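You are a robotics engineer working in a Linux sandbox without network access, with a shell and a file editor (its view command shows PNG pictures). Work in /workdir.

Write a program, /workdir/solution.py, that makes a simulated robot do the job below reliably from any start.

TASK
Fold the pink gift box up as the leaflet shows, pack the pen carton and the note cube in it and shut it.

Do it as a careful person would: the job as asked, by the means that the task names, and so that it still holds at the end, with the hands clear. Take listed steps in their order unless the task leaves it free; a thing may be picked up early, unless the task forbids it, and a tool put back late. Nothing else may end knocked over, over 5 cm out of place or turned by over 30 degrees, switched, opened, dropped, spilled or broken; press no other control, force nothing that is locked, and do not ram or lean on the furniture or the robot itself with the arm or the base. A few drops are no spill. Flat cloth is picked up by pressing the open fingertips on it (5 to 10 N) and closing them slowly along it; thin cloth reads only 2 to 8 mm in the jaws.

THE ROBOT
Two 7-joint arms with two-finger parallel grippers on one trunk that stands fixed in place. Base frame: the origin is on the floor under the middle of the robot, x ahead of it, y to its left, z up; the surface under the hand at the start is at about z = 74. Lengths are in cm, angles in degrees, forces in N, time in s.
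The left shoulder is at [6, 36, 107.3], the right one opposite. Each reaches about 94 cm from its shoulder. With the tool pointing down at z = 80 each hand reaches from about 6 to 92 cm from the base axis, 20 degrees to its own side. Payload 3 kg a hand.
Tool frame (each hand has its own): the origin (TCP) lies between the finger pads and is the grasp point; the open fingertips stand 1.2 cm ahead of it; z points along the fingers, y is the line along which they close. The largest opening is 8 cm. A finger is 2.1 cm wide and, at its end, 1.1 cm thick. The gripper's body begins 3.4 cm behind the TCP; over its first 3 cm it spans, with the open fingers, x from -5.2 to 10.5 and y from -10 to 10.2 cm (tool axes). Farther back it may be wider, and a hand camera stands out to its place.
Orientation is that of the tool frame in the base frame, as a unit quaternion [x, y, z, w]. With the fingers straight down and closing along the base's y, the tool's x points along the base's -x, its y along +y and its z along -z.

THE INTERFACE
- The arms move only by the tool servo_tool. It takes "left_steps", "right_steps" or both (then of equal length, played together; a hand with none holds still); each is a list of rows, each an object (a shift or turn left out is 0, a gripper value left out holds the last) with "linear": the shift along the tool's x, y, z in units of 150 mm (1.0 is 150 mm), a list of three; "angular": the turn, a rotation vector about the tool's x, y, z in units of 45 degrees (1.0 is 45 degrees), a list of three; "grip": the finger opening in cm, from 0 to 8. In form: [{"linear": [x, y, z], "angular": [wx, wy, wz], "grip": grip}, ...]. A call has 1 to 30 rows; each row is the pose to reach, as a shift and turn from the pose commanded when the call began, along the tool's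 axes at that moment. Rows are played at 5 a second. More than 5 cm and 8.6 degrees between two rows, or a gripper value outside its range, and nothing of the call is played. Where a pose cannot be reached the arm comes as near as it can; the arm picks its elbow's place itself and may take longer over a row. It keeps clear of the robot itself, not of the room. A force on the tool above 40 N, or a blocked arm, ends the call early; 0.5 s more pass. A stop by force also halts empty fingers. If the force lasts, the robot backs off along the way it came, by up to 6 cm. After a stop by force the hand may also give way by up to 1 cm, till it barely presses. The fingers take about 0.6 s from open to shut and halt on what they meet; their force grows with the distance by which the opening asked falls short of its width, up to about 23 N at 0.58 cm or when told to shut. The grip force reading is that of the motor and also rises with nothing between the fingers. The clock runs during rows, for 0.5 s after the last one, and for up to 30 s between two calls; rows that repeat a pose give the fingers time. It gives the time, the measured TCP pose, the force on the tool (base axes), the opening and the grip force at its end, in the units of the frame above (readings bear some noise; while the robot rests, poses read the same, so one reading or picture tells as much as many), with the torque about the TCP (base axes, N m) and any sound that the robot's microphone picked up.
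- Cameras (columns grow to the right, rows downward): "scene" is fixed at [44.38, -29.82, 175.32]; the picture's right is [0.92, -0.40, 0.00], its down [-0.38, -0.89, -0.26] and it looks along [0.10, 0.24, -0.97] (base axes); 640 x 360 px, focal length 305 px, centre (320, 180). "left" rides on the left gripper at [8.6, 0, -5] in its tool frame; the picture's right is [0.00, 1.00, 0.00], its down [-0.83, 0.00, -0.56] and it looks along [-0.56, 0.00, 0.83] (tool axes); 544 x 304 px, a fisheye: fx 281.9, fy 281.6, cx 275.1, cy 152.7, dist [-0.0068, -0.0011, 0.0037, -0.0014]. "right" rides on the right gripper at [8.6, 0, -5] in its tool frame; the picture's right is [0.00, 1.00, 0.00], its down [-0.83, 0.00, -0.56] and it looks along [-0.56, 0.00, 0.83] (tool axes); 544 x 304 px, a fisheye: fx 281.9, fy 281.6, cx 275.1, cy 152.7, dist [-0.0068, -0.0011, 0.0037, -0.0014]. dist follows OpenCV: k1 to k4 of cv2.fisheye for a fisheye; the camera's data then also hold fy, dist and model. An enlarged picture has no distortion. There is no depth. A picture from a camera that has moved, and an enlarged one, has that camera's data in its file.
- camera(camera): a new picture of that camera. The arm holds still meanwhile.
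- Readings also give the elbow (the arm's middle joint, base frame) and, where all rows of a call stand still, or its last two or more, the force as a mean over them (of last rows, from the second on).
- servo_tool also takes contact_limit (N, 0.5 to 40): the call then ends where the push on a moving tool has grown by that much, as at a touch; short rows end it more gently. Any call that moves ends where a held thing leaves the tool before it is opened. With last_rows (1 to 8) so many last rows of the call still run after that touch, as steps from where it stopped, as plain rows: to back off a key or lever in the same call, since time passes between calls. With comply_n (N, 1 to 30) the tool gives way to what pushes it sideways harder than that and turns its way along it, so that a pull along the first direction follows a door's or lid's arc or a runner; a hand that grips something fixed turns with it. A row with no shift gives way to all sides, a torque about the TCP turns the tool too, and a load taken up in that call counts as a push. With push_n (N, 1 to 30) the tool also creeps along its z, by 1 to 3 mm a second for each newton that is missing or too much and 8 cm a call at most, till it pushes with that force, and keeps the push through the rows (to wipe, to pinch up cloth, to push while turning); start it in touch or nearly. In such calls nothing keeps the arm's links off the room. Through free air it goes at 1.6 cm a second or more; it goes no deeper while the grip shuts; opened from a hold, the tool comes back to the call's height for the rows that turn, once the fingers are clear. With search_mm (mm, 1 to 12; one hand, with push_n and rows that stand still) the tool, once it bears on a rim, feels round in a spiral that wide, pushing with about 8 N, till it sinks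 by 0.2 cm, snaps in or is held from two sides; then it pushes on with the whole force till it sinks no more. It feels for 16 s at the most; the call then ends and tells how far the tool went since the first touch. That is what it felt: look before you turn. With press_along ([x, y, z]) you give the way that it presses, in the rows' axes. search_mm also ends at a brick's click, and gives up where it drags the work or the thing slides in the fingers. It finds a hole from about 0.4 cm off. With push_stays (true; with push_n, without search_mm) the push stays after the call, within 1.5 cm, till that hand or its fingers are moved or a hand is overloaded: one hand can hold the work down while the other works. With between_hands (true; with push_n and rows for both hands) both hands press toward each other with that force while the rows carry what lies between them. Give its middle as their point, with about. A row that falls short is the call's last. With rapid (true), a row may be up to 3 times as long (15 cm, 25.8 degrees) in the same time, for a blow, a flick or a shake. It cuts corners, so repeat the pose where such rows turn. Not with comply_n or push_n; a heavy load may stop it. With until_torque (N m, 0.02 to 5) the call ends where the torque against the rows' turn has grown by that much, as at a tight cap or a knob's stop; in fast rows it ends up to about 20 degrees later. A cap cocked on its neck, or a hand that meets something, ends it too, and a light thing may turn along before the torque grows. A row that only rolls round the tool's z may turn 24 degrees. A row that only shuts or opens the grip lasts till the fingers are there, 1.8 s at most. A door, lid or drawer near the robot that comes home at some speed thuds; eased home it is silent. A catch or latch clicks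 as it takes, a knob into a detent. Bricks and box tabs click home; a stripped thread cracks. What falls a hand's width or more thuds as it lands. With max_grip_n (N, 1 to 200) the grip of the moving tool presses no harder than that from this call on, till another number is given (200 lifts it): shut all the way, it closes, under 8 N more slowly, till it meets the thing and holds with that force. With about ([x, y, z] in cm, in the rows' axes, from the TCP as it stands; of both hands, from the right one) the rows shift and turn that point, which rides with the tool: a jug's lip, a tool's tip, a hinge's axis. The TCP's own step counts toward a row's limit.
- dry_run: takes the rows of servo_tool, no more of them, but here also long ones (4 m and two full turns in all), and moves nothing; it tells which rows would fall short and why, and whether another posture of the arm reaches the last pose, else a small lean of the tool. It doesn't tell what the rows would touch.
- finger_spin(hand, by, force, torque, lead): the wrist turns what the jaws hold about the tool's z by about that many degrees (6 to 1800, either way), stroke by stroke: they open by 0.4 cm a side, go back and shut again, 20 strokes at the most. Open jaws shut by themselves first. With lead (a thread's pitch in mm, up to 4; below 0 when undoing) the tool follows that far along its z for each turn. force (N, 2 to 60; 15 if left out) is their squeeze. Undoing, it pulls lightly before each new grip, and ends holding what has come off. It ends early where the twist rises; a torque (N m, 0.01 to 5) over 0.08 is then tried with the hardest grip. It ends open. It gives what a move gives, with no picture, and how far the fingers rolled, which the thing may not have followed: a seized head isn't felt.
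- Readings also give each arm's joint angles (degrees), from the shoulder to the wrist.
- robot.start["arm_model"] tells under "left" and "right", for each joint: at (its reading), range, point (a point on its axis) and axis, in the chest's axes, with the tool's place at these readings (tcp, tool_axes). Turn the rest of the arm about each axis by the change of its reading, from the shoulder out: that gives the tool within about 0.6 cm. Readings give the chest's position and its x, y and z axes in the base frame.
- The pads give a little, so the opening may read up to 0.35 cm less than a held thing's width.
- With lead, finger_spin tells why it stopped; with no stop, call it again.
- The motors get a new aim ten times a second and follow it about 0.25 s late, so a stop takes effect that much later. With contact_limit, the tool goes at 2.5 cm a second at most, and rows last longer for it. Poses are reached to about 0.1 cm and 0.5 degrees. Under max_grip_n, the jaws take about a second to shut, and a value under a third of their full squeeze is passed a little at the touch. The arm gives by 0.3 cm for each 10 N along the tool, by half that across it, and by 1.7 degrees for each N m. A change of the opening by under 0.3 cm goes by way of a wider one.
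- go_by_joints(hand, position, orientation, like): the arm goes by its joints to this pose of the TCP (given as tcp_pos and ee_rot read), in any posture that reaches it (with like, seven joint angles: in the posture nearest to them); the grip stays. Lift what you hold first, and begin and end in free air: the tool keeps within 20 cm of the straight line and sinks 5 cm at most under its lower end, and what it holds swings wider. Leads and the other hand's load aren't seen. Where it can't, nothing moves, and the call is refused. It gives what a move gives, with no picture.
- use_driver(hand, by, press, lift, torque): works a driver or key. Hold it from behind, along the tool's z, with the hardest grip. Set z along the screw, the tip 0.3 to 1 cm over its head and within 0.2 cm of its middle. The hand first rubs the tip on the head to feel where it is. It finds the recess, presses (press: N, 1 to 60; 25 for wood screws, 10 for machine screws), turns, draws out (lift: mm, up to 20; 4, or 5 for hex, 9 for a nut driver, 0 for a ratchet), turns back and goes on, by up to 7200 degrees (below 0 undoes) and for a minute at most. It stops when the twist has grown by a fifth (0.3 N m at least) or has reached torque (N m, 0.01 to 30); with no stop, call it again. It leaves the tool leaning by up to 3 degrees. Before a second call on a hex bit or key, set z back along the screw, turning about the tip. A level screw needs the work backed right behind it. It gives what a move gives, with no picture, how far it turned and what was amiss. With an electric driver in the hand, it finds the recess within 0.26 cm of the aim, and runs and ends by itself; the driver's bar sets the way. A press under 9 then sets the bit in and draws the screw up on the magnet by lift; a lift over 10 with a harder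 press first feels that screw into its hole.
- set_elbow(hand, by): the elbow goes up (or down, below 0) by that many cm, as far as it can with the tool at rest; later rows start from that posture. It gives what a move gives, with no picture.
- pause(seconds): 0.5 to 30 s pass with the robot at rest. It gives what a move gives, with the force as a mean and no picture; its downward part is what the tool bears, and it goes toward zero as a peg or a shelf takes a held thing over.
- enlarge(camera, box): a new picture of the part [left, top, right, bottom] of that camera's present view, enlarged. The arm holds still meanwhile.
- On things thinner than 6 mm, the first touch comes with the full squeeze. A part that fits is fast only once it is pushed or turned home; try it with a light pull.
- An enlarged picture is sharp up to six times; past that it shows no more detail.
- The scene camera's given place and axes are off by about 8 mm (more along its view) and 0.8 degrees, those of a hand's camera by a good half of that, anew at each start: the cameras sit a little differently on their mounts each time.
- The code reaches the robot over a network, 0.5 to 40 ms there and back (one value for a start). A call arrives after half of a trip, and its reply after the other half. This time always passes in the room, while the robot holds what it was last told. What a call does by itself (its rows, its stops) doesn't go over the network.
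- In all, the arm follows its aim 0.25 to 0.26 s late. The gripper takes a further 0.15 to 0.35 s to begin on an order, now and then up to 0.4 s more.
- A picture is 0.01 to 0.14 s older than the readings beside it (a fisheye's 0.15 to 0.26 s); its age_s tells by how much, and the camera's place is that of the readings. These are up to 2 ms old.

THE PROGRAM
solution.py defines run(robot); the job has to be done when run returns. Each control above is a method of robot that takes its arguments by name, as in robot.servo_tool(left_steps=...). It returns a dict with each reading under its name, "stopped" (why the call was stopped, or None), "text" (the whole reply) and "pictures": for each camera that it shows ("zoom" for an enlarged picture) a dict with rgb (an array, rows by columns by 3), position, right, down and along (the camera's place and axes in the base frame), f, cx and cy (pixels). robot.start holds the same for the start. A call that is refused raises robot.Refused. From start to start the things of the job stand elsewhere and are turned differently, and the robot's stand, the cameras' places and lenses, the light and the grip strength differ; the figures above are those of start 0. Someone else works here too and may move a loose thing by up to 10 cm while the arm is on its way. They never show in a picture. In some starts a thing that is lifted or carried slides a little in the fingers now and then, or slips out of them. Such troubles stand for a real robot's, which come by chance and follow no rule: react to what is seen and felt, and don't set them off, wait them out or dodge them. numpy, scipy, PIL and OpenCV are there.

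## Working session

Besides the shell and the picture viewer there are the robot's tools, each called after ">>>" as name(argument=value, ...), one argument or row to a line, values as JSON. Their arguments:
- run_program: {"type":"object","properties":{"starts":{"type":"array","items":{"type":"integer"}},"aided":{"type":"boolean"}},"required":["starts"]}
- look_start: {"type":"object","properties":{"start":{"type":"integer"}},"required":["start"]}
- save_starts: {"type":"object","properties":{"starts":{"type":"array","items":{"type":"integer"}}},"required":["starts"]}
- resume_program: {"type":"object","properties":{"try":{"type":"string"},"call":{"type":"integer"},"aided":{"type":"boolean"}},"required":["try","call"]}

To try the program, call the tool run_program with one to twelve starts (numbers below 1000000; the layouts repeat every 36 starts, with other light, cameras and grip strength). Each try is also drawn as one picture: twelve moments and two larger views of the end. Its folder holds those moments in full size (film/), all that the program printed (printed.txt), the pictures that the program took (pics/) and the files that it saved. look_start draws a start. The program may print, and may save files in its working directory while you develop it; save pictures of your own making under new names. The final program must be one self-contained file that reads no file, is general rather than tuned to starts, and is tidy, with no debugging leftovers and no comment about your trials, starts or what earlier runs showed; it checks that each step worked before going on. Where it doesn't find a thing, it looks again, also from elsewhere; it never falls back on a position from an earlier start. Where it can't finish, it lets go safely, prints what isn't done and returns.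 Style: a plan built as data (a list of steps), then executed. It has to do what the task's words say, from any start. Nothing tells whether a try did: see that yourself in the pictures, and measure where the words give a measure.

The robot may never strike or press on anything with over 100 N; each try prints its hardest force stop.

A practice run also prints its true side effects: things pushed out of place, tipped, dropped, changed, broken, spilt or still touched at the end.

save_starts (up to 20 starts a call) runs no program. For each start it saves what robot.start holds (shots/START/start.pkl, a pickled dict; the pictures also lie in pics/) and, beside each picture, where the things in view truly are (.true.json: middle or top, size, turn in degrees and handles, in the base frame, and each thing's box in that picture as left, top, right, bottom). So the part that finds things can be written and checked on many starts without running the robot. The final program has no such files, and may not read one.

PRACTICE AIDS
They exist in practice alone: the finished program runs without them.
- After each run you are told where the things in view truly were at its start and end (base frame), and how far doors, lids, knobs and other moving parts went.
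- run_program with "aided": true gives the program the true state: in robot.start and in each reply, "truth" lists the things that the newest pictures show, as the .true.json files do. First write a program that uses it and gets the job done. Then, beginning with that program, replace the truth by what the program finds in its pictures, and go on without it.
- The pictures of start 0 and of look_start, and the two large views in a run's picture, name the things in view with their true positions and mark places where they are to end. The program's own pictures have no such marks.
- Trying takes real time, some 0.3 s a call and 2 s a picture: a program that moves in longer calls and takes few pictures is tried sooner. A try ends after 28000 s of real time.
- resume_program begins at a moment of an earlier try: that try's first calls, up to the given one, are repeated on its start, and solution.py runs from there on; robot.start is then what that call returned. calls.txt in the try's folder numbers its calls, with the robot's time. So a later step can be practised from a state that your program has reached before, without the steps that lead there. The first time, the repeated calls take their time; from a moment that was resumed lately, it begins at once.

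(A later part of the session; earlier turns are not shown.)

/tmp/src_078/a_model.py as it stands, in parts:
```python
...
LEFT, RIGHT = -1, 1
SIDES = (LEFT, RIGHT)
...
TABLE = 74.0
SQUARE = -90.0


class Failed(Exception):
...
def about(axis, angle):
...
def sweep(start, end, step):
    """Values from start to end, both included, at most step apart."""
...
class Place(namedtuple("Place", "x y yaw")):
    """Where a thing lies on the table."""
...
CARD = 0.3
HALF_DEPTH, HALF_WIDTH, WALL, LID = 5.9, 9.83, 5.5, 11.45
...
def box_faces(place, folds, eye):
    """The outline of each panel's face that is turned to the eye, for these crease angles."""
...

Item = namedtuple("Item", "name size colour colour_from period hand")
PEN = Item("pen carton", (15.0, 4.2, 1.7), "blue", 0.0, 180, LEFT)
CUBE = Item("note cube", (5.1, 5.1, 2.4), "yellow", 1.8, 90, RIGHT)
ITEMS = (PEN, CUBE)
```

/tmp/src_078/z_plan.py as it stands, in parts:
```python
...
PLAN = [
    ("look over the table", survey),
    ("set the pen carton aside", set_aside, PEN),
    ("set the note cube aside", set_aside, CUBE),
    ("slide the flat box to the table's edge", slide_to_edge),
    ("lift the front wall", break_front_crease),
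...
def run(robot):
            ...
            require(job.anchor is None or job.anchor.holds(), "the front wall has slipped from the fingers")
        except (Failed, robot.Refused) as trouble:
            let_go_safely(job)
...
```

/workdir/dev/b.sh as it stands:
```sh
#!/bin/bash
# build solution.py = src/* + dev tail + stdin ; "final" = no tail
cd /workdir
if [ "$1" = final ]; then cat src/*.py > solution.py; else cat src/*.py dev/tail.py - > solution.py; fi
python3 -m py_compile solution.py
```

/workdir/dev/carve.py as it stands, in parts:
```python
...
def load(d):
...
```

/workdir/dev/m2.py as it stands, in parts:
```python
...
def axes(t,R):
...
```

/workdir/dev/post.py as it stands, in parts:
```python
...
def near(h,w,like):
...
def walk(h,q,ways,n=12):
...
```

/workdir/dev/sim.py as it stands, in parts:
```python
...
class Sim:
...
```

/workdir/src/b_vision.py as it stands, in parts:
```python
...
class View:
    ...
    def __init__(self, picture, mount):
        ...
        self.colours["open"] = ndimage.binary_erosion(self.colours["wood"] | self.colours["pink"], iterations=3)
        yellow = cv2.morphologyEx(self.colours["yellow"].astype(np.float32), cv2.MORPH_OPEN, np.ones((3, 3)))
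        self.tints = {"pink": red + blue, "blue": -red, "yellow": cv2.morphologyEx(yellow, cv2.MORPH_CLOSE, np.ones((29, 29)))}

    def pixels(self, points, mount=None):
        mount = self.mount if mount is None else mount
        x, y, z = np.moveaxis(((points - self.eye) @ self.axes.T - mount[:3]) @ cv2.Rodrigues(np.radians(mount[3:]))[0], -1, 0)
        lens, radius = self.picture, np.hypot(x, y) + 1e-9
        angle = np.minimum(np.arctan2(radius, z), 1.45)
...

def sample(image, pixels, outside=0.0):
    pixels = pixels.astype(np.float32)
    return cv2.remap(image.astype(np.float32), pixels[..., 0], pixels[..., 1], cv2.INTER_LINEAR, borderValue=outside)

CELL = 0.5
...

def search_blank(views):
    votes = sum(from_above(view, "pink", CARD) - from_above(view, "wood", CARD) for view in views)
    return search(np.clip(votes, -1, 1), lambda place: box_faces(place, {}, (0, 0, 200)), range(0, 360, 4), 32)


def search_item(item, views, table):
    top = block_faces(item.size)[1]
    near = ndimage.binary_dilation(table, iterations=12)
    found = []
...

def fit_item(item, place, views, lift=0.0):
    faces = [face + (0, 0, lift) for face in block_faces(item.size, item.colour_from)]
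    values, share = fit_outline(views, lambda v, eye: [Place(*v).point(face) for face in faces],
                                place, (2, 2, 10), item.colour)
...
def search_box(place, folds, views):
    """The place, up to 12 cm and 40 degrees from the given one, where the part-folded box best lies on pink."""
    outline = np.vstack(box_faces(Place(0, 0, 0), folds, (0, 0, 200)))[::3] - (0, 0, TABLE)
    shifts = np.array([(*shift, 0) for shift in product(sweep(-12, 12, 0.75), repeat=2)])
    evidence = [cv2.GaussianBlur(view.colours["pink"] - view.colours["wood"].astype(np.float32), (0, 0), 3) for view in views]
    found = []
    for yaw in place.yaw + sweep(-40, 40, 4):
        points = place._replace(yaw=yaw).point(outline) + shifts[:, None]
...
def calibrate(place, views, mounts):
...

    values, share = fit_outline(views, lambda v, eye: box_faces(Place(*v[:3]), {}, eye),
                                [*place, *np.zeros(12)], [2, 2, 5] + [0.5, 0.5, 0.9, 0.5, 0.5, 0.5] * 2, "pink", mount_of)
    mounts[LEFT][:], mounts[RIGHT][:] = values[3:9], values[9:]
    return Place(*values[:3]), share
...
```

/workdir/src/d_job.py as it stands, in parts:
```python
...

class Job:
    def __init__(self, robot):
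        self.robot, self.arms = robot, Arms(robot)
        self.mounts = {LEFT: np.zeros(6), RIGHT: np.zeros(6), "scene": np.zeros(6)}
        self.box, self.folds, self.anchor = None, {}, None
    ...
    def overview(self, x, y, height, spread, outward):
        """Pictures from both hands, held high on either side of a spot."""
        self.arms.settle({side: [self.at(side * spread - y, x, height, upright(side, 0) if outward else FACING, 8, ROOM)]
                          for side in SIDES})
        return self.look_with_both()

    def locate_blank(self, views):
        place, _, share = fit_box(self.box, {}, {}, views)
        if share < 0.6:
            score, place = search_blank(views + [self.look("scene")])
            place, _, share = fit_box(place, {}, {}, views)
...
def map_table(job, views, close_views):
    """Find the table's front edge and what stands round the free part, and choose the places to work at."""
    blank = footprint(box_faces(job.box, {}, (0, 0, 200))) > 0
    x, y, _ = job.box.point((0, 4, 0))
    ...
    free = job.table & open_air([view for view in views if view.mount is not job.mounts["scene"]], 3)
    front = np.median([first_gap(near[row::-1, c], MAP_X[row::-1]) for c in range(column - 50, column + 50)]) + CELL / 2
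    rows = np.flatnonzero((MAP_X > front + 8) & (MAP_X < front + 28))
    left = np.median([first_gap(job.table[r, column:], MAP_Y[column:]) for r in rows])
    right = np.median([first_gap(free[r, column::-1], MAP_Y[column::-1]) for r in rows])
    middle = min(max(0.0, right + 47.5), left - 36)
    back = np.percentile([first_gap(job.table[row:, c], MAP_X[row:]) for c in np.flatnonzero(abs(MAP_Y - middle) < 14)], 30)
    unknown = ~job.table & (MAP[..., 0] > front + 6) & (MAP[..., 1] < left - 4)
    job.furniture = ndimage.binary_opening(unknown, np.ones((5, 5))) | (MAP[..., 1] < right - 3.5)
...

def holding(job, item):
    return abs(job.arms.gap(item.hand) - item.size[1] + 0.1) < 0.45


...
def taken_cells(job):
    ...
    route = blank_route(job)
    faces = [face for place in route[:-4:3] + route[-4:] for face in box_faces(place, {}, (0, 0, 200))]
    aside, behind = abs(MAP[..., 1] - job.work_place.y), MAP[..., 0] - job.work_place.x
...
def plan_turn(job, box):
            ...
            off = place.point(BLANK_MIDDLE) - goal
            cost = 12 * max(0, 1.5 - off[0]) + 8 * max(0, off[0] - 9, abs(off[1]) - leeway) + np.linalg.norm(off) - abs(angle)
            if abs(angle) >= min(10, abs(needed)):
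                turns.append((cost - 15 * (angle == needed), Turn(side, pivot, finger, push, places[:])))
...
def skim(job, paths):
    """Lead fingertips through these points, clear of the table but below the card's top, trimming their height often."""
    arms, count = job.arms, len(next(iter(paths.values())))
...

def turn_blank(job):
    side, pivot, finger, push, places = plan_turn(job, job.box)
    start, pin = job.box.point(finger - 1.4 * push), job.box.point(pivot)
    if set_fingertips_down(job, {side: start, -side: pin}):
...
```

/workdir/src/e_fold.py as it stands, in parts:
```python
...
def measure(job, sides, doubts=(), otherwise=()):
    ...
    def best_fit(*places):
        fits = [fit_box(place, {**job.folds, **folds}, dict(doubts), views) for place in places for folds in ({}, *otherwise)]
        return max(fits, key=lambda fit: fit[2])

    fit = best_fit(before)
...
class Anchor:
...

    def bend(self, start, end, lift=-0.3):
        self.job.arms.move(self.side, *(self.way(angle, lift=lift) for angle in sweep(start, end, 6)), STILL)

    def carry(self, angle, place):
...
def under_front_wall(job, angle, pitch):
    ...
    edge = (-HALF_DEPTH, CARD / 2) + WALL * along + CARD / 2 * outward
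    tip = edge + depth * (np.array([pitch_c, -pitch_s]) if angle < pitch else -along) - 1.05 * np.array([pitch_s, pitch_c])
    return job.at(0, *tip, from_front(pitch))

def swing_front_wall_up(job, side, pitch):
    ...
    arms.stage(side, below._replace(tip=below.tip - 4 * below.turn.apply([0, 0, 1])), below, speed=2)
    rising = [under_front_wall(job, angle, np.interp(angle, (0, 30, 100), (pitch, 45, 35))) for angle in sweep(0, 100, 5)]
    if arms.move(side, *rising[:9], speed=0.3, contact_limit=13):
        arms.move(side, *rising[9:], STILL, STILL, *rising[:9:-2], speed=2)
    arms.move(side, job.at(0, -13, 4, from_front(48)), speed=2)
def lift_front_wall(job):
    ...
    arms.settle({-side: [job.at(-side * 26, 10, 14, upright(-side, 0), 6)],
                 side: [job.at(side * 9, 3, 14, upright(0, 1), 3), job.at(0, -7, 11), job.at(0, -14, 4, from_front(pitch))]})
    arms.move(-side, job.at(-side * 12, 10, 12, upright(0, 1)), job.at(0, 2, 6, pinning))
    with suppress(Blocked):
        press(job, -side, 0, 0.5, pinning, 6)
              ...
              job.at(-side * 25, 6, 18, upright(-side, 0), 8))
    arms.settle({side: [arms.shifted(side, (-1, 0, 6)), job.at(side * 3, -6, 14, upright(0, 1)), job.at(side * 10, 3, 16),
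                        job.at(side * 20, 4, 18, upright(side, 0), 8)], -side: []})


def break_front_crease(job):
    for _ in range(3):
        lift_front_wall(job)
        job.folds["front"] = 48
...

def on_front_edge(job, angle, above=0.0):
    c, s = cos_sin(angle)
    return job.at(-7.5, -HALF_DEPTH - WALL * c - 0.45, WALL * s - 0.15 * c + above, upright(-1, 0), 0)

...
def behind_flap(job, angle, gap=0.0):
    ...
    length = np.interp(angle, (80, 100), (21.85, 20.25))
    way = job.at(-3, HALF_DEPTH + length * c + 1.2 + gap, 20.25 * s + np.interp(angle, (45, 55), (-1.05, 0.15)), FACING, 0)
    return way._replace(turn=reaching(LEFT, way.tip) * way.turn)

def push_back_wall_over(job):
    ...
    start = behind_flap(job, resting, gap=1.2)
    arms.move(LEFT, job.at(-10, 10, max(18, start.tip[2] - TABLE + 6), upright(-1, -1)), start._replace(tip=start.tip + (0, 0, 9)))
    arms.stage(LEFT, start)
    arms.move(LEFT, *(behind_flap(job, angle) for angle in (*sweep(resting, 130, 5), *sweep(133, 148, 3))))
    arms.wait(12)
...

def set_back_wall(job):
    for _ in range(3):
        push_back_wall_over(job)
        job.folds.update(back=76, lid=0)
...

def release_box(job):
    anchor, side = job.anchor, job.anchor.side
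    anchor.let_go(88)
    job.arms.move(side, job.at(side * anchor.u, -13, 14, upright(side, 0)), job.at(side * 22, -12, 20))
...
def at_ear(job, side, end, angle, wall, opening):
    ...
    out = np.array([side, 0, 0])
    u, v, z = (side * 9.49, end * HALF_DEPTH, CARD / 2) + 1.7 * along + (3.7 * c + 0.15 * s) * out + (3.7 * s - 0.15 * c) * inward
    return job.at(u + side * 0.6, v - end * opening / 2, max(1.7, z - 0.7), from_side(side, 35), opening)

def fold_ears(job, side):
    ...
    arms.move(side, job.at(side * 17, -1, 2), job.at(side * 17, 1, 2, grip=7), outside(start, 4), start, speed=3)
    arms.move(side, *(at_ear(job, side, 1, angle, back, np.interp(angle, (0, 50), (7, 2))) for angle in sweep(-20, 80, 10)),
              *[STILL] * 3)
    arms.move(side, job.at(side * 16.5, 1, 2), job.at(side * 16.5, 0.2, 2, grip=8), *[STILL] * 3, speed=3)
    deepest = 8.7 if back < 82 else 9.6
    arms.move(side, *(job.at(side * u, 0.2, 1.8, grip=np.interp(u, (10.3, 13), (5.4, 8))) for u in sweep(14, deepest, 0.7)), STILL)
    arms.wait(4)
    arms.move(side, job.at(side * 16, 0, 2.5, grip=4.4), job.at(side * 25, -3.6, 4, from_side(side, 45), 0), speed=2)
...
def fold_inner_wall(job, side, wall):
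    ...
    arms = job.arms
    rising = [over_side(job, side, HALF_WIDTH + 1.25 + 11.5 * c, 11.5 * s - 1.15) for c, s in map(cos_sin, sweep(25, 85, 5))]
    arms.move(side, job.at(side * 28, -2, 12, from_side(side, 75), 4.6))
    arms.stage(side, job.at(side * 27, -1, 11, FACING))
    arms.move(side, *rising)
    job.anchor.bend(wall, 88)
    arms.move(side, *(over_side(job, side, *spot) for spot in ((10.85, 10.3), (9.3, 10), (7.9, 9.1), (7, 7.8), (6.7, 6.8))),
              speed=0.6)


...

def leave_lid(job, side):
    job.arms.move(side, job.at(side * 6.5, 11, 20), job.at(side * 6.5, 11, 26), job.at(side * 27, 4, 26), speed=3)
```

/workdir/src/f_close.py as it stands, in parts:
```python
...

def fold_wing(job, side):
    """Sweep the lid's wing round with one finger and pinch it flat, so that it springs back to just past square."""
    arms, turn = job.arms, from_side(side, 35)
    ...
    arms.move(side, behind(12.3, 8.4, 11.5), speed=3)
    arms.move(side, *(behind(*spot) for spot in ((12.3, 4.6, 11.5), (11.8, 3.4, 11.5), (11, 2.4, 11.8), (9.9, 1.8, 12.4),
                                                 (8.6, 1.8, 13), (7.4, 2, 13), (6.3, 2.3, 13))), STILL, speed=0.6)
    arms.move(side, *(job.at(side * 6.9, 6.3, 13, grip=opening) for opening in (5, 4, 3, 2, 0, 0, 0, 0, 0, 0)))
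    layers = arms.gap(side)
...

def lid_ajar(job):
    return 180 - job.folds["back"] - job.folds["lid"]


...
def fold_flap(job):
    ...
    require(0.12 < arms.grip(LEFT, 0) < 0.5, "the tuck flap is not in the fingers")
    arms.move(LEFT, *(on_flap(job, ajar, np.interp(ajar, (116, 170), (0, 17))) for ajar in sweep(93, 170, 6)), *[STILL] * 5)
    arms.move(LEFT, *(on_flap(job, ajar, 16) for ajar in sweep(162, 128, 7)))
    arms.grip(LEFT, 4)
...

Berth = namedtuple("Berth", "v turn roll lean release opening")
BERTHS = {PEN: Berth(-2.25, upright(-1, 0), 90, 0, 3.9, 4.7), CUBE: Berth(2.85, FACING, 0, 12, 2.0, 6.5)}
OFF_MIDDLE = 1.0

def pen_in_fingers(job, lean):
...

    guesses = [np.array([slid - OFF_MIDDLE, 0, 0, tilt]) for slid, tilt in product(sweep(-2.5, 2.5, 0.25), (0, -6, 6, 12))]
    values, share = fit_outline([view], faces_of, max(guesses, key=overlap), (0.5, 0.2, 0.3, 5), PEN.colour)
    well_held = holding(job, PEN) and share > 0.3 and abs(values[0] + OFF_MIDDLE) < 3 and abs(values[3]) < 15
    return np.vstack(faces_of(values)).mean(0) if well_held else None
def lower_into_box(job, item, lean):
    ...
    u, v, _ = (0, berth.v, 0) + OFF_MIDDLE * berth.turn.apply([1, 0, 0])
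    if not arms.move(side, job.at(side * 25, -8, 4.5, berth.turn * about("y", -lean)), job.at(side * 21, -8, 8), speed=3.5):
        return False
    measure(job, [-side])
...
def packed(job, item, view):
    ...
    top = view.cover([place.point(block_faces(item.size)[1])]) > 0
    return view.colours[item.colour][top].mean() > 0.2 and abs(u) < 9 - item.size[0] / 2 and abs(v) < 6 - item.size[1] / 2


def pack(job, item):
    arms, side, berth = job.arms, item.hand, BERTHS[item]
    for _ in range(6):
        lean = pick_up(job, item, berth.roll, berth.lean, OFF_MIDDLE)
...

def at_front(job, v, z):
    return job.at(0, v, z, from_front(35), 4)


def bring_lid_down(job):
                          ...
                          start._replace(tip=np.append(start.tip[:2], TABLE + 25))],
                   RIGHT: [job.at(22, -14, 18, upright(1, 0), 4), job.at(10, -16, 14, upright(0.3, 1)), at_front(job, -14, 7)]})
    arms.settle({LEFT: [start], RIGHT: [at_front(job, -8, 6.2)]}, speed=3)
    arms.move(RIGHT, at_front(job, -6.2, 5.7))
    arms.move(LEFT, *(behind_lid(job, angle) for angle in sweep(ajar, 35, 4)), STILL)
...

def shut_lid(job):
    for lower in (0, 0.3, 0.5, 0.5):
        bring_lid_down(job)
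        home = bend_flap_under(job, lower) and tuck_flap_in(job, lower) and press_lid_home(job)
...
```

```bash
cd /workdir; cp -r src dev/src_before_tidy; cat > /tmp/tidy.py <<'E'
import re
def sub(f, old, new):
    s=open('src/'+f).read(); assert s.count(old)==1, (f, old, s.count(old)); open('src/'+f,'w').write(s.replace(old,new))

# b_vision
sub('b_vision.py','''        yellow = cv2.morphologyEx(self.colours["yellow"].astype(np.float32), cv2.MORPH_OPEN, np.ones((3, 3)))
        self.tints = {"pink": red + blue, "blue": -red, "yellow": cv2.morphologyEx(yellow, cv2.MORPH_CLOSE, np.ones((29, 29)))}
''','''        yellow = cv2.morphologyEx(self.colours["yellow"].astype(np.float32), cv2.MORPH_OPEN, np.ones((3, 3)))
        yellow = cv2.morphologyEx(yellow, cv2.MORPH_CLOSE, np.ones((29, 29)))
        self.tints = {"pink": red + blue, "blue": -red, "yellow": yellow}
''')
sub('b_vision.py','''        x, y, z = np.moveaxis(((points - self.eye) @ self.axes.T - mount[:3]) @ cv2.Rodrigues(np.radians(mount[3:]))[0], -1, 0)
''','''        seen = ((points - self.eye) @ self.axes.T - mount[:3]) @ cv2.Rodrigues(np.radians(mount[3:]))[0]
        x, y, z = np.moveaxis(seen, -1, 0)
''')
sub('b_vision.py','''    evidence = [cv2.GaussianBlur(view.colours["pink"] - view.colours["wood"].astype(np.float32), (0, 0), 3) for view in views]
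''','''    evidence = [cv2.GaussianBlur(view.colours["pink"] - view.colours["wood"].astype(np.float32), (0, 0), 3)
                for view in views]
''')
sub('b_vision.py','''    values, share = fit_outline(views, lambda v, eye: box_faces(Place(*v[:3]), {}, eye),
                                [*place, *np.zeros(12)], [2, 2, 5] + [0.5, 0.5, 0.9, 0.5, 0.5, 0.5] * 2, "pink", mount_of)
''','''    doubts = [2, 2, 5] + [0.5, 0.5, 0.9, 0.5, 0.5, 0.5] * 2
    values, share = fit_outline(views, lambda v, eye: box_faces(Place(*v[:3]), {}, eye),
                                [*place, *np.zeros(12)], doubts, "pink", mount_of)
''')
sub('b_vision.py','''def sample(image, pixels, outside=0.0):
''','''def sample(image, pixels, outside=0.0):
    """The image's values at these fractional pixels."""
''')
sub('b_vision.py','''def search_blank(views):
''','''def search_blank(views):
    """The score and rough place of the flat box, anywhere on the map."""
''')
sub('b_vision.py','''def search_item(item, views, table):
''','''def search_item(item, views, table):
    """The score and rough place of the item, from the picture that shows it best."""
''')
sub('b_vision.py','''def fit_item(item, place, views, lift=0.0):
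''','''def fit_item(item, place, views, lift=0.0):
    """The item's exact place, and the share of its outline that was seen there."""
''')
sub('b_vision.py','''box_faces(place, {}, (0, 0, 200)), range''','''box_faces(place, {}, OVERHEAD), range''')
sub('b_vision.py','''folds, (0, 0, 200)))[::3]''','''folds, OVERHEAD))[::3]''')
sub('a_model.py','''SQUARE = -90.0
''','''SQUARE = -90.0
OVERHEAD = (0, 0, 200)
''')
sub('a_model.py','''Item = namedtuple("Item", "name size colour colour_from period hand")
''','''Item = namedtuple("Item", "name size colour colour_from period hand")
Item.__doc__ = "A thing to pack: its colour shows from a height up, and it looks the same after a turn by period."
''')

# d_job
sub('d_job.py','''class Job:
    def __init__''','''class Job:
    """The robot, and all that has been seen of the table, the box and the things to pack."""

    def __init__''')
sub('d_job.py','''        self.arms.settle({side: [self.at(side * spread - y, x, height, upright(side, 0) if outward else FACING, 8, ROOM)]
                          for side in SIDES})
''','''        turns = {side: upright(side, 0) if outward else FACING for side in SIDES}
        self.arms.settle({side: [self.at(side * spread - y, x, height, turns[side], 8, ROOM)] for side in SIDES})
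''')
sub('d_job.py','''    def locate_blank(self, views):
''','''    def locate_blank(self, views):
        """Update the flat box's place, searching the whole table if it is not where it was."""
''')
sub('d_job.py','''            score, place = search_blank(views + [self.look("scene")])''','''            _, place = search_blank(views + [self.look("scene")])''')
sub('d_job.py','''    back = np.percentile([first_gap(job.table[row:, c], MAP_X[row:]) for c in np.flatnonzero(abs(MAP_Y - middle) < 14)], 30)
''','''    columns = np.flatnonzero(abs(MAP_Y - middle) < 14)
    back = np.percentile([first_gap(job.table[row:, c], MAP_X[row:]) for c in columns], 30)
''')
sub('d_job.py','''    front = np.median([first_gap(near[row::-1, c], MAP_X[row::-1]) for c in range(column - 50, column + 50)]) + CELL / 2
''','''    front = np.median([first_gap(near[row::-1, c], MAP_X[row::-1]) for c in range(column - 50, column + 50)])
    front += CELL / 2
''')
sub('d_job.py','''box_faces(job.box, {}, (0, 0, 200))''','''box_faces(job.box, {}, OVERHEAD)''')
sub('d_job.py','''box_faces(place, {}, (0, 0, 200))''','''box_faces(place, {}, OVERHEAD)''')
sub('d_job.py','''            cost = 12 * max(0, 1.5 - off[0]) + 8 * max(0, off[0] - 9, abs(off[1]) - leeway) + np.linalg.norm(off) - abs(angle)
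''','''            astray = 12 * max(0, 1.5 - off[0]) + 8 * max(0, off[0] - 9, abs(off[1]) - leeway)
            cost = astray + np.linalg.norm(off) - abs(angle)
''')
sub('d_job.py','''"""Lead fingertips through these points, clear of the table but below the card's top, trimming their height often."""''',
 '''"""Lead fingertips through these points, clear of the table but below the card's top, trimming their height."""''')
sub('d_job.py','''def turn_blank(job):
''','''def turn_blank(job):
    """Pin the blank with one fingertip and push it round that point with the other."""
''')
sub('d_job.py','''def holding(job, item):
''','''def holding(job, item):
    """Do the jaws stand as wide as the item?"""
''')

# e_fold
sub('e_fold.py','''        fits = [fit_box(place, {**job.folds, **folds}, dict(doubts), views) for place in places for folds in ({}, *otherwise)]
''','''        fits = [fit_box(place, {**job.folds, **folds}, dict(doubts), views)
                for place in places for folds in ({}, *otherwise)]
''')
sub('e_fold.py','''    tip = edge + depth * (np.array([pitch_c, -pitch_s]) if angle < pitch else -along) - 1.05 * np.array([pitch_s, pitch_c])
''','''    inward = np.array([pitch_c, -pitch_s]) if angle < pitch else -along
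    tip = edge + depth * inward - 1.05 * np.array([pitch_s, pitch_c])
''')
sub('e_fold.py','''    rising = [under_front_wall(job, angle, np.interp(angle, (0, 30, 100), (pitch, 45, 35))) for angle in sweep(0, 100, 5)]
''','''    rising = [under_front_wall(job, angle, np.interp(angle, (0, 30, 100), (pitch, 45, 35)))
              for angle in sweep(0, 100, 5)]
''')
sub('e_fold.py','''                 side: [job.at(side * 9, 3, 14, upright(0, 1), 3), job.at(0, -7, 11), job.at(0, -14, 4, from_front(pitch))]})
''','''                 side: [job.at(side * 9, 3, 14, upright(0, 1), 3), job.at(0, -7, 11),
                        job.at(0, -14, 4, from_front(pitch))]})
''')
sub('e_fold.py','''    arms.settle({side: [arms.shifted(side, (-1, 0, 6)), job.at(side * 3, -6, 14, upright(0, 1)), job.at(side * 10, 3, 16),
                        job.at(side * 20, 4, 18, upright(side, 0), 8)], -side: []})
''','''    arms.settle({side: [arms.shifted(side, (-1, 0, 6)), job.at(side * 3, -6, 14, upright(0, 1)),
                        job.at(side * 10, 3, 16), job.at(side * 20, 4, 18, upright(side, 0), 8)], -side: []})
''')
sub('e_fold.py','''    way = job.at(-3, HALF_DEPTH + length * c + 1.2 + gap, 20.25 * s + np.interp(angle, (45, 55), (-1.05, 0.15)), FACING, 0)
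''','''    height = 20.25 * s + np.interp(angle, (45, 55), (-1.05, 0.15))
    way = job.at(-3, HALF_DEPTH + length * c + 1.2 + gap, height, FACING, 0)
''')
sub('e_fold.py','''    arms.move(LEFT, job.at(-10, 10, max(18, start.tip[2] - TABLE + 6), upright(-1, -1)), start._replace(tip=start.tip + (0, 0, 9)))
''','''    arms.move(LEFT, job.at(-10, 10, max(18, start.tip[2] - TABLE + 6), upright(-1, -1)),
              start._replace(tip=start.tip + (0, 0, 9)))
''')
sub('e_fold.py','''    u, v, z = (side * 9.49, end * HALF_DEPTH, CARD / 2) + 1.7 * along + (3.7 * c + 0.15 * s) * out + (3.7 * s - 0.15 * c) * inward
''','''    root = (side * 9.49, end * HALF_DEPTH, CARD / 2) + 1.7 * along
    u, v, z = root + (3.7 * c + 0.15 * s) * out + (3.7 * s - 0.15 * c) * inward
''')
sub('e_fold.py','''    arms.move(side, *(at_ear(job, side, 1, angle, back, np.interp(angle, (0, 50), (7, 2))) for angle in sweep(-20, 80, 10)),
              *[STILL] * 3)
''','''    turning = [at_ear(job, side, 1, angle, back, np.interp(angle, (0, 50), (7, 2))) for angle in sweep(-20, 80, 10)]
    arms.move(side, *turning, *[STILL] * 3)
''')
sub('e_fold.py','''    arms.move(side, *(job.at(side * u, 0.2, 1.8, grip=np.interp(u, (10.3, 13), (5.4, 8))) for u in sweep(14, deepest, 0.7)), STILL)
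''','''    between = [job.at(side * u, 0.2, 1.8, grip=np.interp(u, (10.3, 13), (5.4, 8))) for u in sweep(14, deepest, 0.7)]
    arms.move(side, *between, STILL)
''')
sub('e_fold.py','''    rising = [over_side(job, side, HALF_WIDTH + 1.25 + 11.5 * c, 11.5 * s - 1.15) for c, s in map(cos_sin, sweep(25, 85, 5))]
''','''    rising = [over_side(job, side, HALF_WIDTH + 1.25 + 11.5 * c, 11.5 * s - 1.15)
              for c, s in map(cos_sin, sweep(25, 85, 5))]
    bending = [over_side(job, side, *spot) for spot in ((10.85, 10.3), (9.3, 10), (7.9, 9.1), (7, 7.8), (6.7, 6.8))]
''')
sub('e_fold.py','''    arms.move(side, *(over_side(job, side, *spot) for spot in ((10.85, 10.3), (9.3, 10), (7.9, 9.1), (7, 7.8), (6.7, 6.8))),
              speed=0.6)
''','''    arms.move(side, *bending, speed=0.6)
''')
sub('e_fold.py','''def break_front_crease(job):
''','''def break_front_crease(job):
    """Lift the front wall till it stays up far enough to be gripped."""
''')
sub('e_fold.py','''def on_front_edge(job, angle, above=0.0):
''','''def on_front_edge(job, angle, above=0.0):
    """Shut fingertips that push the front wall's upper edge from outside while it stands at this angle."""
''')
sub('e_fold.py','''def set_back_wall(job):
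''','''def set_back_wall(job):
    """Bend the back wall over till it is seen to stay nearly upright."""
''')
sub('e_fold.py','''def release_box(job):
''','''def release_box(job):
    """Let go of the front wall and look at the box."""
''')
sub('e_fold.py','''def leave_lid(job, side):
''','''def leave_lid(job, side):
    """Draw the hand that steadied the lid back, up and aside."""
''')
sub('e_fold.py','''    def bend(self, start, end, lift=-0.3):
''','''    def bend(self, start, end, lift=-0.3):
        """Turn the wall about its crease; a lift below zero presses the box on the table."""
''')

# f_close
sub('f_close.py','''    arms.move(side, *(behind(*spot) for spot in ((12.3, 4.6, 11.5), (11.8, 3.4, 11.5), (11, 2.4, 11.8), (9.9, 1.8, 12.4),
                                                 (8.6, 1.8, 13), (7.4, 2, 13), (6.3, 2.3, 13))), STILL, speed=0.6)
''','''    arms.move(side, *(behind(*spot) for spot in WING_SWEEP), STILL, speed=0.6)
''')
sub('f_close.py','''def fold_wing(job, side):
''','''WING_SWEEP = ((12.3, 4.6, 11.5), (11.8, 3.4, 11.5), (11, 2.4, 11.8), (9.9, 1.8, 12.4),
              (8.6, 1.8, 13), (7.4, 2, 13), (6.3, 2.3, 13))


def fold_wing(job, side):
''')
sub('f_close.py','''    arms.move(LEFT, *(on_flap(job, ajar, np.interp(ajar, (116, 170), (0, 17))) for ajar in sweep(93, 170, 6)), *[STILL] * 5)
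''','''    laying_back = [on_flap(job, ajar, np.interp(ajar, (116, 170), (0, 17))) for ajar in sweep(93, 170, 6)]
    arms.move(LEFT, *laying_back, *[STILL] * 5)
''')
sub('f_close.py','''    guesses = [np.array([slid - OFF_MIDDLE, 0, 0, tilt]) for slid, tilt in product(sweep(-2.5, 2.5, 0.25), (0, -6, 6, 12))]
''','''    guesses = [np.array([slid - OFF_MIDDLE, 0, 0, tilt])
               for slid, tilt in product(sweep(-2.5, 2.5, 0.25), (0, -6, 6, 12))]
''')
sub('f_close.py','''    if not arms.move(side, job.at(side * 25, -8, 4.5, berth.turn * about("y", -lean)), job.at(side * 21, -8, 8), speed=3.5):
''','''    turn = berth.turn * about("y", -lean)
    if not arms.move(side, job.at(side * 25, -8, 4.5, turn), job.at(side * 21, -8, 8), speed=3.5):
''')
sub('f_close.py','''    return view.colours[item.colour][top].mean() > 0.2 and abs(u) < 9 - item.size[0] / 2 and abs(v) < 6 - item.size[1] / 2
''','''    inside = abs(u) < 9 - item.size[0] / 2 and abs(v) < 6 - item.size[1] / 2
    return inside and view.colours[item.colour][top].mean() > 0.2
''')
sub('f_close.py','''                   RIGHT: [job.at(22, -14, 18, upright(1, 0), 4), job.at(10, -16, 14, upright(0.3, 1)), at_front(job, -14, 7)]})
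''','''                   RIGHT: [job.at(22, -14, 18, upright(1, 0), 4), job.at(10, -16, 14, upright(0.3, 1)),
                           at_front(job, -14, 7)]})
''')
sub('f_close.py','''def pack(job, item):
''','''def pack(job, item):
    """Put the item on its berth in the box, and fetch it again if it is lost on the way."""
''')
sub('f_close.py','''def at_front(job, v, z):
''','''def at_front(job, v, z):
    """Fingertips that point at the box from the front, one on either side of the front wall's notch."""
''')
sub('f_close.py','''def shut_lid(job):
''','''def shut_lid(job):
    """Tuck the flap in and press the lid home; if it springs open, try again with the fingertips lower."""
''')
sub('f_close.py','''def lid_ajar(job):
''','''def lid_ajar(job):
    """How many degrees the lid is from shut."""
''')
sub('f_close.py','''Berth = namedtuple("Berth", "v turn roll lean release opening")
''','''Berth = namedtuple("Berth", "v turn roll lean release opening")
Berth.__doc__ = "Where an item goes, how the hand is held, and the height and opening at which it lets go."
''')
E
python3 /tmp/tidy.py; dev/b.sh final; awk 'length>120{print FILENAME": "FNR": "length}' src/*.py; grep -n " $" solution.py | head; wc -l solution.py
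python3 - <<'E'
import ast,re,collections
src=open('/workdir/solution.py').read(); t=ast.parse(src)
names=collections.Counter(n.id for n in ast.walk(t) if isinstance(n,ast.Name) and isinstance(n.ctx,ast.Load))
attrs=collections.Counter(n.attr for n in ast.walk(t) if isinstance(n,ast.Attribute))
for n in ast.walk(t):
    if isinstance(n,(ast.FunctionDef,ast.ClassDef)) and not names[n.name] and not attrs[n.name]: print('unused def',n.name)
for n in t.body:
    if isinstance(n,ast.Assign):
        for x in ast.walk(n):
            if isinstance(x,ast.Name) and isinstance(x.ctx,ast.Store) and not names[x.id]: print('unused const',x.id)
for f in ast.walk(t):
    if isinstance(f,ast.FunctionDef):
        st={x.id for x in ast.walk(f) if isinstance(x,ast.Name) and isinstance(x.ctx,ast.Store)}|{a.arg for a in f.args.args}
        ld={x.id for x in ast.walk(f) if isinstance(x,ast.Name) and isinstance(x.ctx,ast.Load)}
        u=st-ld-{'_','self'}
        if u: print(f.name,'unused',u)
E
```

```text
1696 solution.py
unused def run
unused def __init__
unused def __init__
unused def __init__
unused def __init__
faces_of unused {'eye'}
```

```bash
cd /workdir; python3 - <<'E'
s=open('src/z_plan.py').read()
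s=s.replace("except (Failed, robot.Refused) as trouble:","except (Failed, robot.Refused, ValueError, IndexError) as trouble:")
open('src/z_plan.py','w').write(s)
E
cat src/*.py - > solution.py <<'E'


_run = run
def run(robot):
    global pick_up, break_back_crease
    mode = int(abs(robot.start['left_tcp_pos'][0]) * 100) % 2
    print('mode', mode)
    if mode:
        _p = pick_up
        def pick_up(*a):
            _p(*a)
            raise Failed('injected while holding')
    else:
        PLAN[6] = ('bend the back crease', lambda job: require(False, 'injected while anchored'))
    _run(robot)
E
python3 - <<'E'
import pickle,glob
for s in (8,12,23,31,51,68,70,71,0,3,26):
    try:
        d=pickle.load(open(f'/workdir/shots/{s}/start.pkl','rb')); print(s,int(abs(d['left_tcp_pos'][0])*100)%2)
    except Exception as e: print(s,'-')
E
```

```text
8 1
12 1
23 1
31 1
51 -
68 -
70 -
71 -
0 0
3 1
26 0
```

>>> run_program(
  starts=[31,26],
  aided=true,
)

```text
start 31: the program ran to its end; ended at 46 s after 20 calls; force stops 0; side effects: none; picture: runs/094_start31/film.png
truly, at the start (base frame, cm): pink gift box middle [60.9, -3.5, 74.1], turned -81.0 degrees; pen carton middle [75.2, 21.3, 74.8], turned -19.0 degrees; pink gift box inside top [61.3, -3.4, 74.3], turned -81.0 degrees; note cube middle [85.9, -19.0, 75.2], turned 11.0 degrees; pink gift box right inner wall middle [63.8, -22.0, 74.1], turned to 0.0 degrees (shut 90.0, open 0.0); pink gift box right wall top middle [63.3, -19.0, 74.1], turned to 0.0 degrees (shut 90.0, open 0.0); pink gift box right outer wall middle [62.8, -15.9, 74.1], turned to -0.0 degrees (shut 90.0, open 0.0); pink gift box right front ear middle [54.3, -16.8, 74.1], turned to -0.0 degrees (shut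 90.0, open 0.0); pink gift box right back ear middle [71.2, -14.1, 74.1], turned to 0.0 degrees (shut 90.0, open 0.0); pink gift box left inner wall middle [58.0, 15.0, 74.1], turned to 0.0 degrees (shut 90.0, open 0.0); pink gift box left wall top middle [58.4, 12.0, 74.1], turned to 0.0 degrees (shut 90.0, open 0.0); pink gift box left front ear middle [50.6, 7.1, 74.1], turned to -0.0 degrees (shut 90.0, open 0.0); pink gift box left outer wall middle [58.9, 9.0, 74.1], turned to -0.0 degrees (shut 90.0, open 0.0); pink gift box front wall middle [52.4, -4.8, 74.1], turned to 0.0 degrees (shut 90.0, open 0.0); pink gift box right lid wing middle [79.6, -11.4, 74.1], turned to 0.0 degrees (shut 90.0, open 0.0); pink gift box back wall middle [69.4, -2.1, 74.1], turned to -0.0 degrees (shut 90.0, open 0.0)
truly, at the end (base frame, cm): pink gift box middle [60.9, -3.5, 74.1], turned -81.0 degrees; pen carton middle [75.2, 21.1, 74.8], turned -19.0 degrees; pink gift box inside top [61.3, -3.4, 74.3], turned -81.0 degrees; note cube middle [85.9, -19.0, 75.2], turned 11.0 degrees; pink gift box left lid wing middle [76.3, 9.8, 74.1], turned to 0.0 degrees (shut 90.0, open 0.0); pink gift box left back ear middle [67.4, 9.8, 74.1], turned to 0.0 degrees (shut 90.0, open 0.0); pink gift box left inner wall middle [58.0, 15.0, 74.1], turned to 0.0 degrees (shut 90.0, open 0.0); pink gift box left wall top middle [58.4, 12.0, 74.1], turned to 0.0 degrees (shut 90.0, open 0.0); pink gift box left outer wall middle [58.9, 9.0, 74.1], turned to -0.0 degrees (shut 90.0, open 0.0); pink gift box lid middle [77.8, -0.8, 74.1], turned to -0.0 degrees (shut 90.0, open 0.0); pink gift box tuck flap middle [85.8, 0.4, 74.1], turned to -0.0 degrees (shut 90.0, open 0.0); pink gift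 box back wall middle [69.4, -2.1, 74.1], turned to -0.0 degrees (shut 90.0, open 0.0); hook ticket middle [80.6, 50.0, 77.0], turned -90.0 degrees; pink gift box left front ear middle [50.6, 7.1, 74.1], turned to -0.0 degrees (shut 90.0, open 0.0); hook ticket middle [84.2, 50.0, 77.0], turned -90.0 degrees; hook ticket middle [87.8, 50.0, 77.0], turned -90.0 degrees
truly, parts that move: pink gift box right inner wall turns from 90 (shut) to 0 (open) degrees: 0 at the start, 0 to 0 on the way, 0 at the end; pink gift box right wall top turns from 90 (shut) to 0 (open) degrees: 0 at the start, 0 to 0 on the way, 0 at the end; pink gift box right outer wall turns from 90 (shut) to 0 (open) degrees: -0 at the start, -0 to -0 on the way, -0 at the end; pink gift box right front ear turns from 90 (shut) to 0 (open) degrees: -0 at the start, -0 to -0 on the way, -0 at the end; pink gift box right back ear turns from 90 (shut) to 0 (open) degrees: 0 at the start, 0 to 0 on the way, 0 at the end; pink gift box left inner wall turns from 90 (shut) to 0 (open) degrees: 0 at the start, 0 to 0 on the way, 0 at the end; pink gift box left wall top turns from 90 (shut) to 0 (open) degrees: 0 at the start, 0 to 0 on the way, 0 at the end; pink gift box left front ear turns from 90 (shut) to 0 (open) degrees: -0 at the start, -0 to -0 on the way, -0 at the end
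mode 1
Could not set the pen carton aside: injected while holding.
Not done: set the pen carton aside; set the note cube aside; slide the flat box to the table's edge; lift the front wall; carry the box onto the table; bend the back crease; stand the front wall up; stand the back wall up; hold the box with the right hand; fold the left ears in; raise the left side; fold the left inner wall over; hold the back wall upright; lock the left side; let go of the back wall; look at the box; hold the box with the left hand; fold the right ears in; press the right ears home; raise the right side; fold the right inner wall over; lock the right side; fold the right wing; let go of the box; hold the box with the right hand; fold the left wing; fold the tuck flap; let go of the box; pack the pen carton; pack the note cube; shut the lid

start 26: the program ran to its end; ended at 238 s after 136 calls; force stops 0; side effects: none; picture: runs/094_start26/film.png
truly, at the start (base frame, cm): pink gift box middle [59.4, 6.9, 74.1], turned 140.0 degrees; pen carton middle [58.6, 30.9, 74.8], turned -163.0 degrees; pink gift box inside top [59.1, 6.6, 74.3], turned 140.0 degrees; note cube middle [59.0, -22.6, 75.2], turned 39.0 degrees; pink gift box right front ear middle [55.6, 21.2, 74.1], turned to -0.0 degrees (shut 90.0, open 0.0); pink gift box left lid wing middle [56.5, -13.2, 74.1], turned to 0.0 degrees (shut 90.0, open 0.0); pink gift box right inner wall middle [45.1, 18.9, 74.1], turned to 0.0 degrees (shut 90.0, open 0.0); pink gift box right wall top middle [47.4, 17.0, 74.1], turned to 0.0 degrees (shut 90.0, open 0.0); pink gift box right outer wall middle [49.7, 15.0, 74.1], turned to -0.0 degrees (shut 90.0, open 0.0); pink gift box lid middle [48.4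, -6.2, 74.1], turned to -0.0 degrees (shut 90.0, open 0.0); pink gift box left back ear middle [63.2, -7.4, 74.1], turned to 0.0 degrees (shut 90.0, open 0.0); pink gift box tuck flap middle [43.2, -12.5, 74.1], turned to -0.0 degrees (shut 90.0, open 0.0); pink gift box back wall middle [53.8, 0.3, 74.1], turned to -0.0 degrees (shut 90.0, open 0.0); pink gift box front wall middle [64.9, 13.5, 74.1], turned to 0.0 degrees (shut 90.0, open 0.0); pink gift box left outer wall middle [69.1, -1.2, 74.1], turned to -0.0 degrees (shut 90.0, open 0.0); pink gift box left wall top middle [71.4, -3.2, 74.1], turned to 0.0 degrees (shut 90.0, open 0.0)
truly, at the end (base frame, cm): pink gift box middle [47.1, -0.5, 74.2], turned -89.0 degrees; pen carton middle [58.0, 38.4, 74.8], turned 180.0 degrees; pink gift box inside top [47.5, -0.4, 74.3], turned -89.0 degrees; note cube middle [70.3, -28.9, 75.2], turned 0.0 degrees; pink gift box right front ear middle [39.6, -12.7, 76.0], turned to 0.1 degrees (shut 90.0, open 0.0); pink gift box front wall middle [39.3, -0.6, 76.1], turned to 45.6 degrees (shut 90.0, open 0.0); pink gift box right outer wall middle [47.3, -13.1, 74.2], turned to 0.0 degrees (shut 90.0, open 0.0); pink gift box right wall top middle [47.4, -16.1, 74.2], turned to -0.0 degrees (shut 90.0, open 0.0); pink gift box right inner wall middle [47.5, -19.2, 74.2], turned to -0.0 degrees (shut 90.0, open 0.0); pink gift box left front ear middle [39.1, 11.5, 76.0], turned to 0.0 degrees (shut 90.0, open 0.0); pink gift box right back ear middle [55.9, -12.4, 74.2], turned to 0.2 degrees (shut 90.0, open 0.0); pink gift box back wall middle [55.7, -0.3, 74.2], turned to 0.1 degrees (shut 90.0, open 0.0); pink gift box left outer wall middle [46.8, 12.1, 74.2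], turned to 0.0 degrees (shut 90.0, open 0.0); pink gift box left wall top middle [46.7, 15.2, 74.2], turned to -0.1 degrees (shut 90.0, open 0.0); pink gift box left back ear middle [55.3, 11.8, 74.2], turned to 0.1 degrees (shut 90.0, open 0.0); pink gift box right lid wing middle [64.6, -10.8, 74.2], turned to 0.2 degrees (shut 90.0, open 0.0)
truly, parts that move: pink gift box right front ear turns from 90 (shut) to 0 (open) degrees: -0 at the start, -0 to 0.3 on the way, 0.1 at the end; pink gift box left lid wing turns from 90 (shut) to 0 (open) degrees: 0 at the start, 0 to 0.1 on the way, 0.1 at the end; pink gift box right inner wall turns from 90 (shut) to 0 (open) degrees: 0 at the start, 0 to 0 on the way, -0 at the end; pink gift box right wall top turns from 90 (shut) to 0 (open) degrees: 0 at the start, 0 to 0 on the way, -0 at the end; pink gift box right outer wall turns from 90 (shut) to 0 (open) degrees: -0 at the start, -0 to 0.2 on the way, 0 at the end; pink gift box lid turns from 90 (shut) to 0 (open) degrees: -0 at the start, -0 to 0.1 on the way, 0 at the end; pink gift box left back ear turns from 90 (shut) to 0 (open) degrees: 0 at the start, 0 to 0.1 on the way, 0.1 at the end; pink gift box tuck flap turns from 90 (shut) to 0 (open) degrees: -0 at the start, -0 to -0 on the way, -0 at the end
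mode 0
Could not bend the back crease: injected while anchored.
Not done: bend the back crease; stand the front wall up; stand the back wall up; hold the box with the right hand; fold the left ears in; raise the left side; fold the left inner wall over; hold the back wall upright; lock the left side; let go of the back wall; look at the box; hold the box with the left hand; fold the right ears in; press the right ears home; raise the right side; fold the right inner wall over; lock the right side; fold the right wing; let go of the box; hold the box with the right hand; fold the left wing; fold the tuck flap; let go of the box; pack the pen carton; pack the note cube; shut the lid
```

```bash
cd /workdir; dev/b.sh final; cp solution.py dev/final_v2.py; grep -n "injected\|truth\|open(" solution.py; tail -18 solution.py; ls runs | sed 's/.*start//' | sort -n | uniq | tr '\n' ' '
```

```text
1609:def lid_stands_open(job):
1625:        stays_shut = not lid_stands_open(job)
            arms.grip(side, arms.gap(side) + 2)
        with suppress(Failed, job.robot.Refused):
            back = arms.aim[side].turn.apply([0, 0, -7])
            arms.move(side, arms.shifted(side, back), arms.shifted(side, back + (0, 0, 12)), speed=2)


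def run(robot):
    job = Job(robot)
    for number, (title, step, *details) in enumerate(PLAN):
        try:
            step(job, *details)
            require(job.anchor is None or job.anchor.holds(), "the front wall has slipped from the fingers")
        except (Failed, robot.Refused, ValueError, IndexError) as trouble:
            let_go_safely(job)
            print(f"Could not {title}: {trouble}.")
            print("Not done:", "; ".join(entry[0] for entry in PLAN[number:]))
            return
    print("The box is folded, packed and shut.")
0 2 3 4 8 11 12 14 16 17 18 20 23 26 30 31 35 36 37 39 40 41 42 43 44 45 46 47 49 50 51 53 55 56 57 58 60 61 62 63 64 65 66 68 69 70 71 
```

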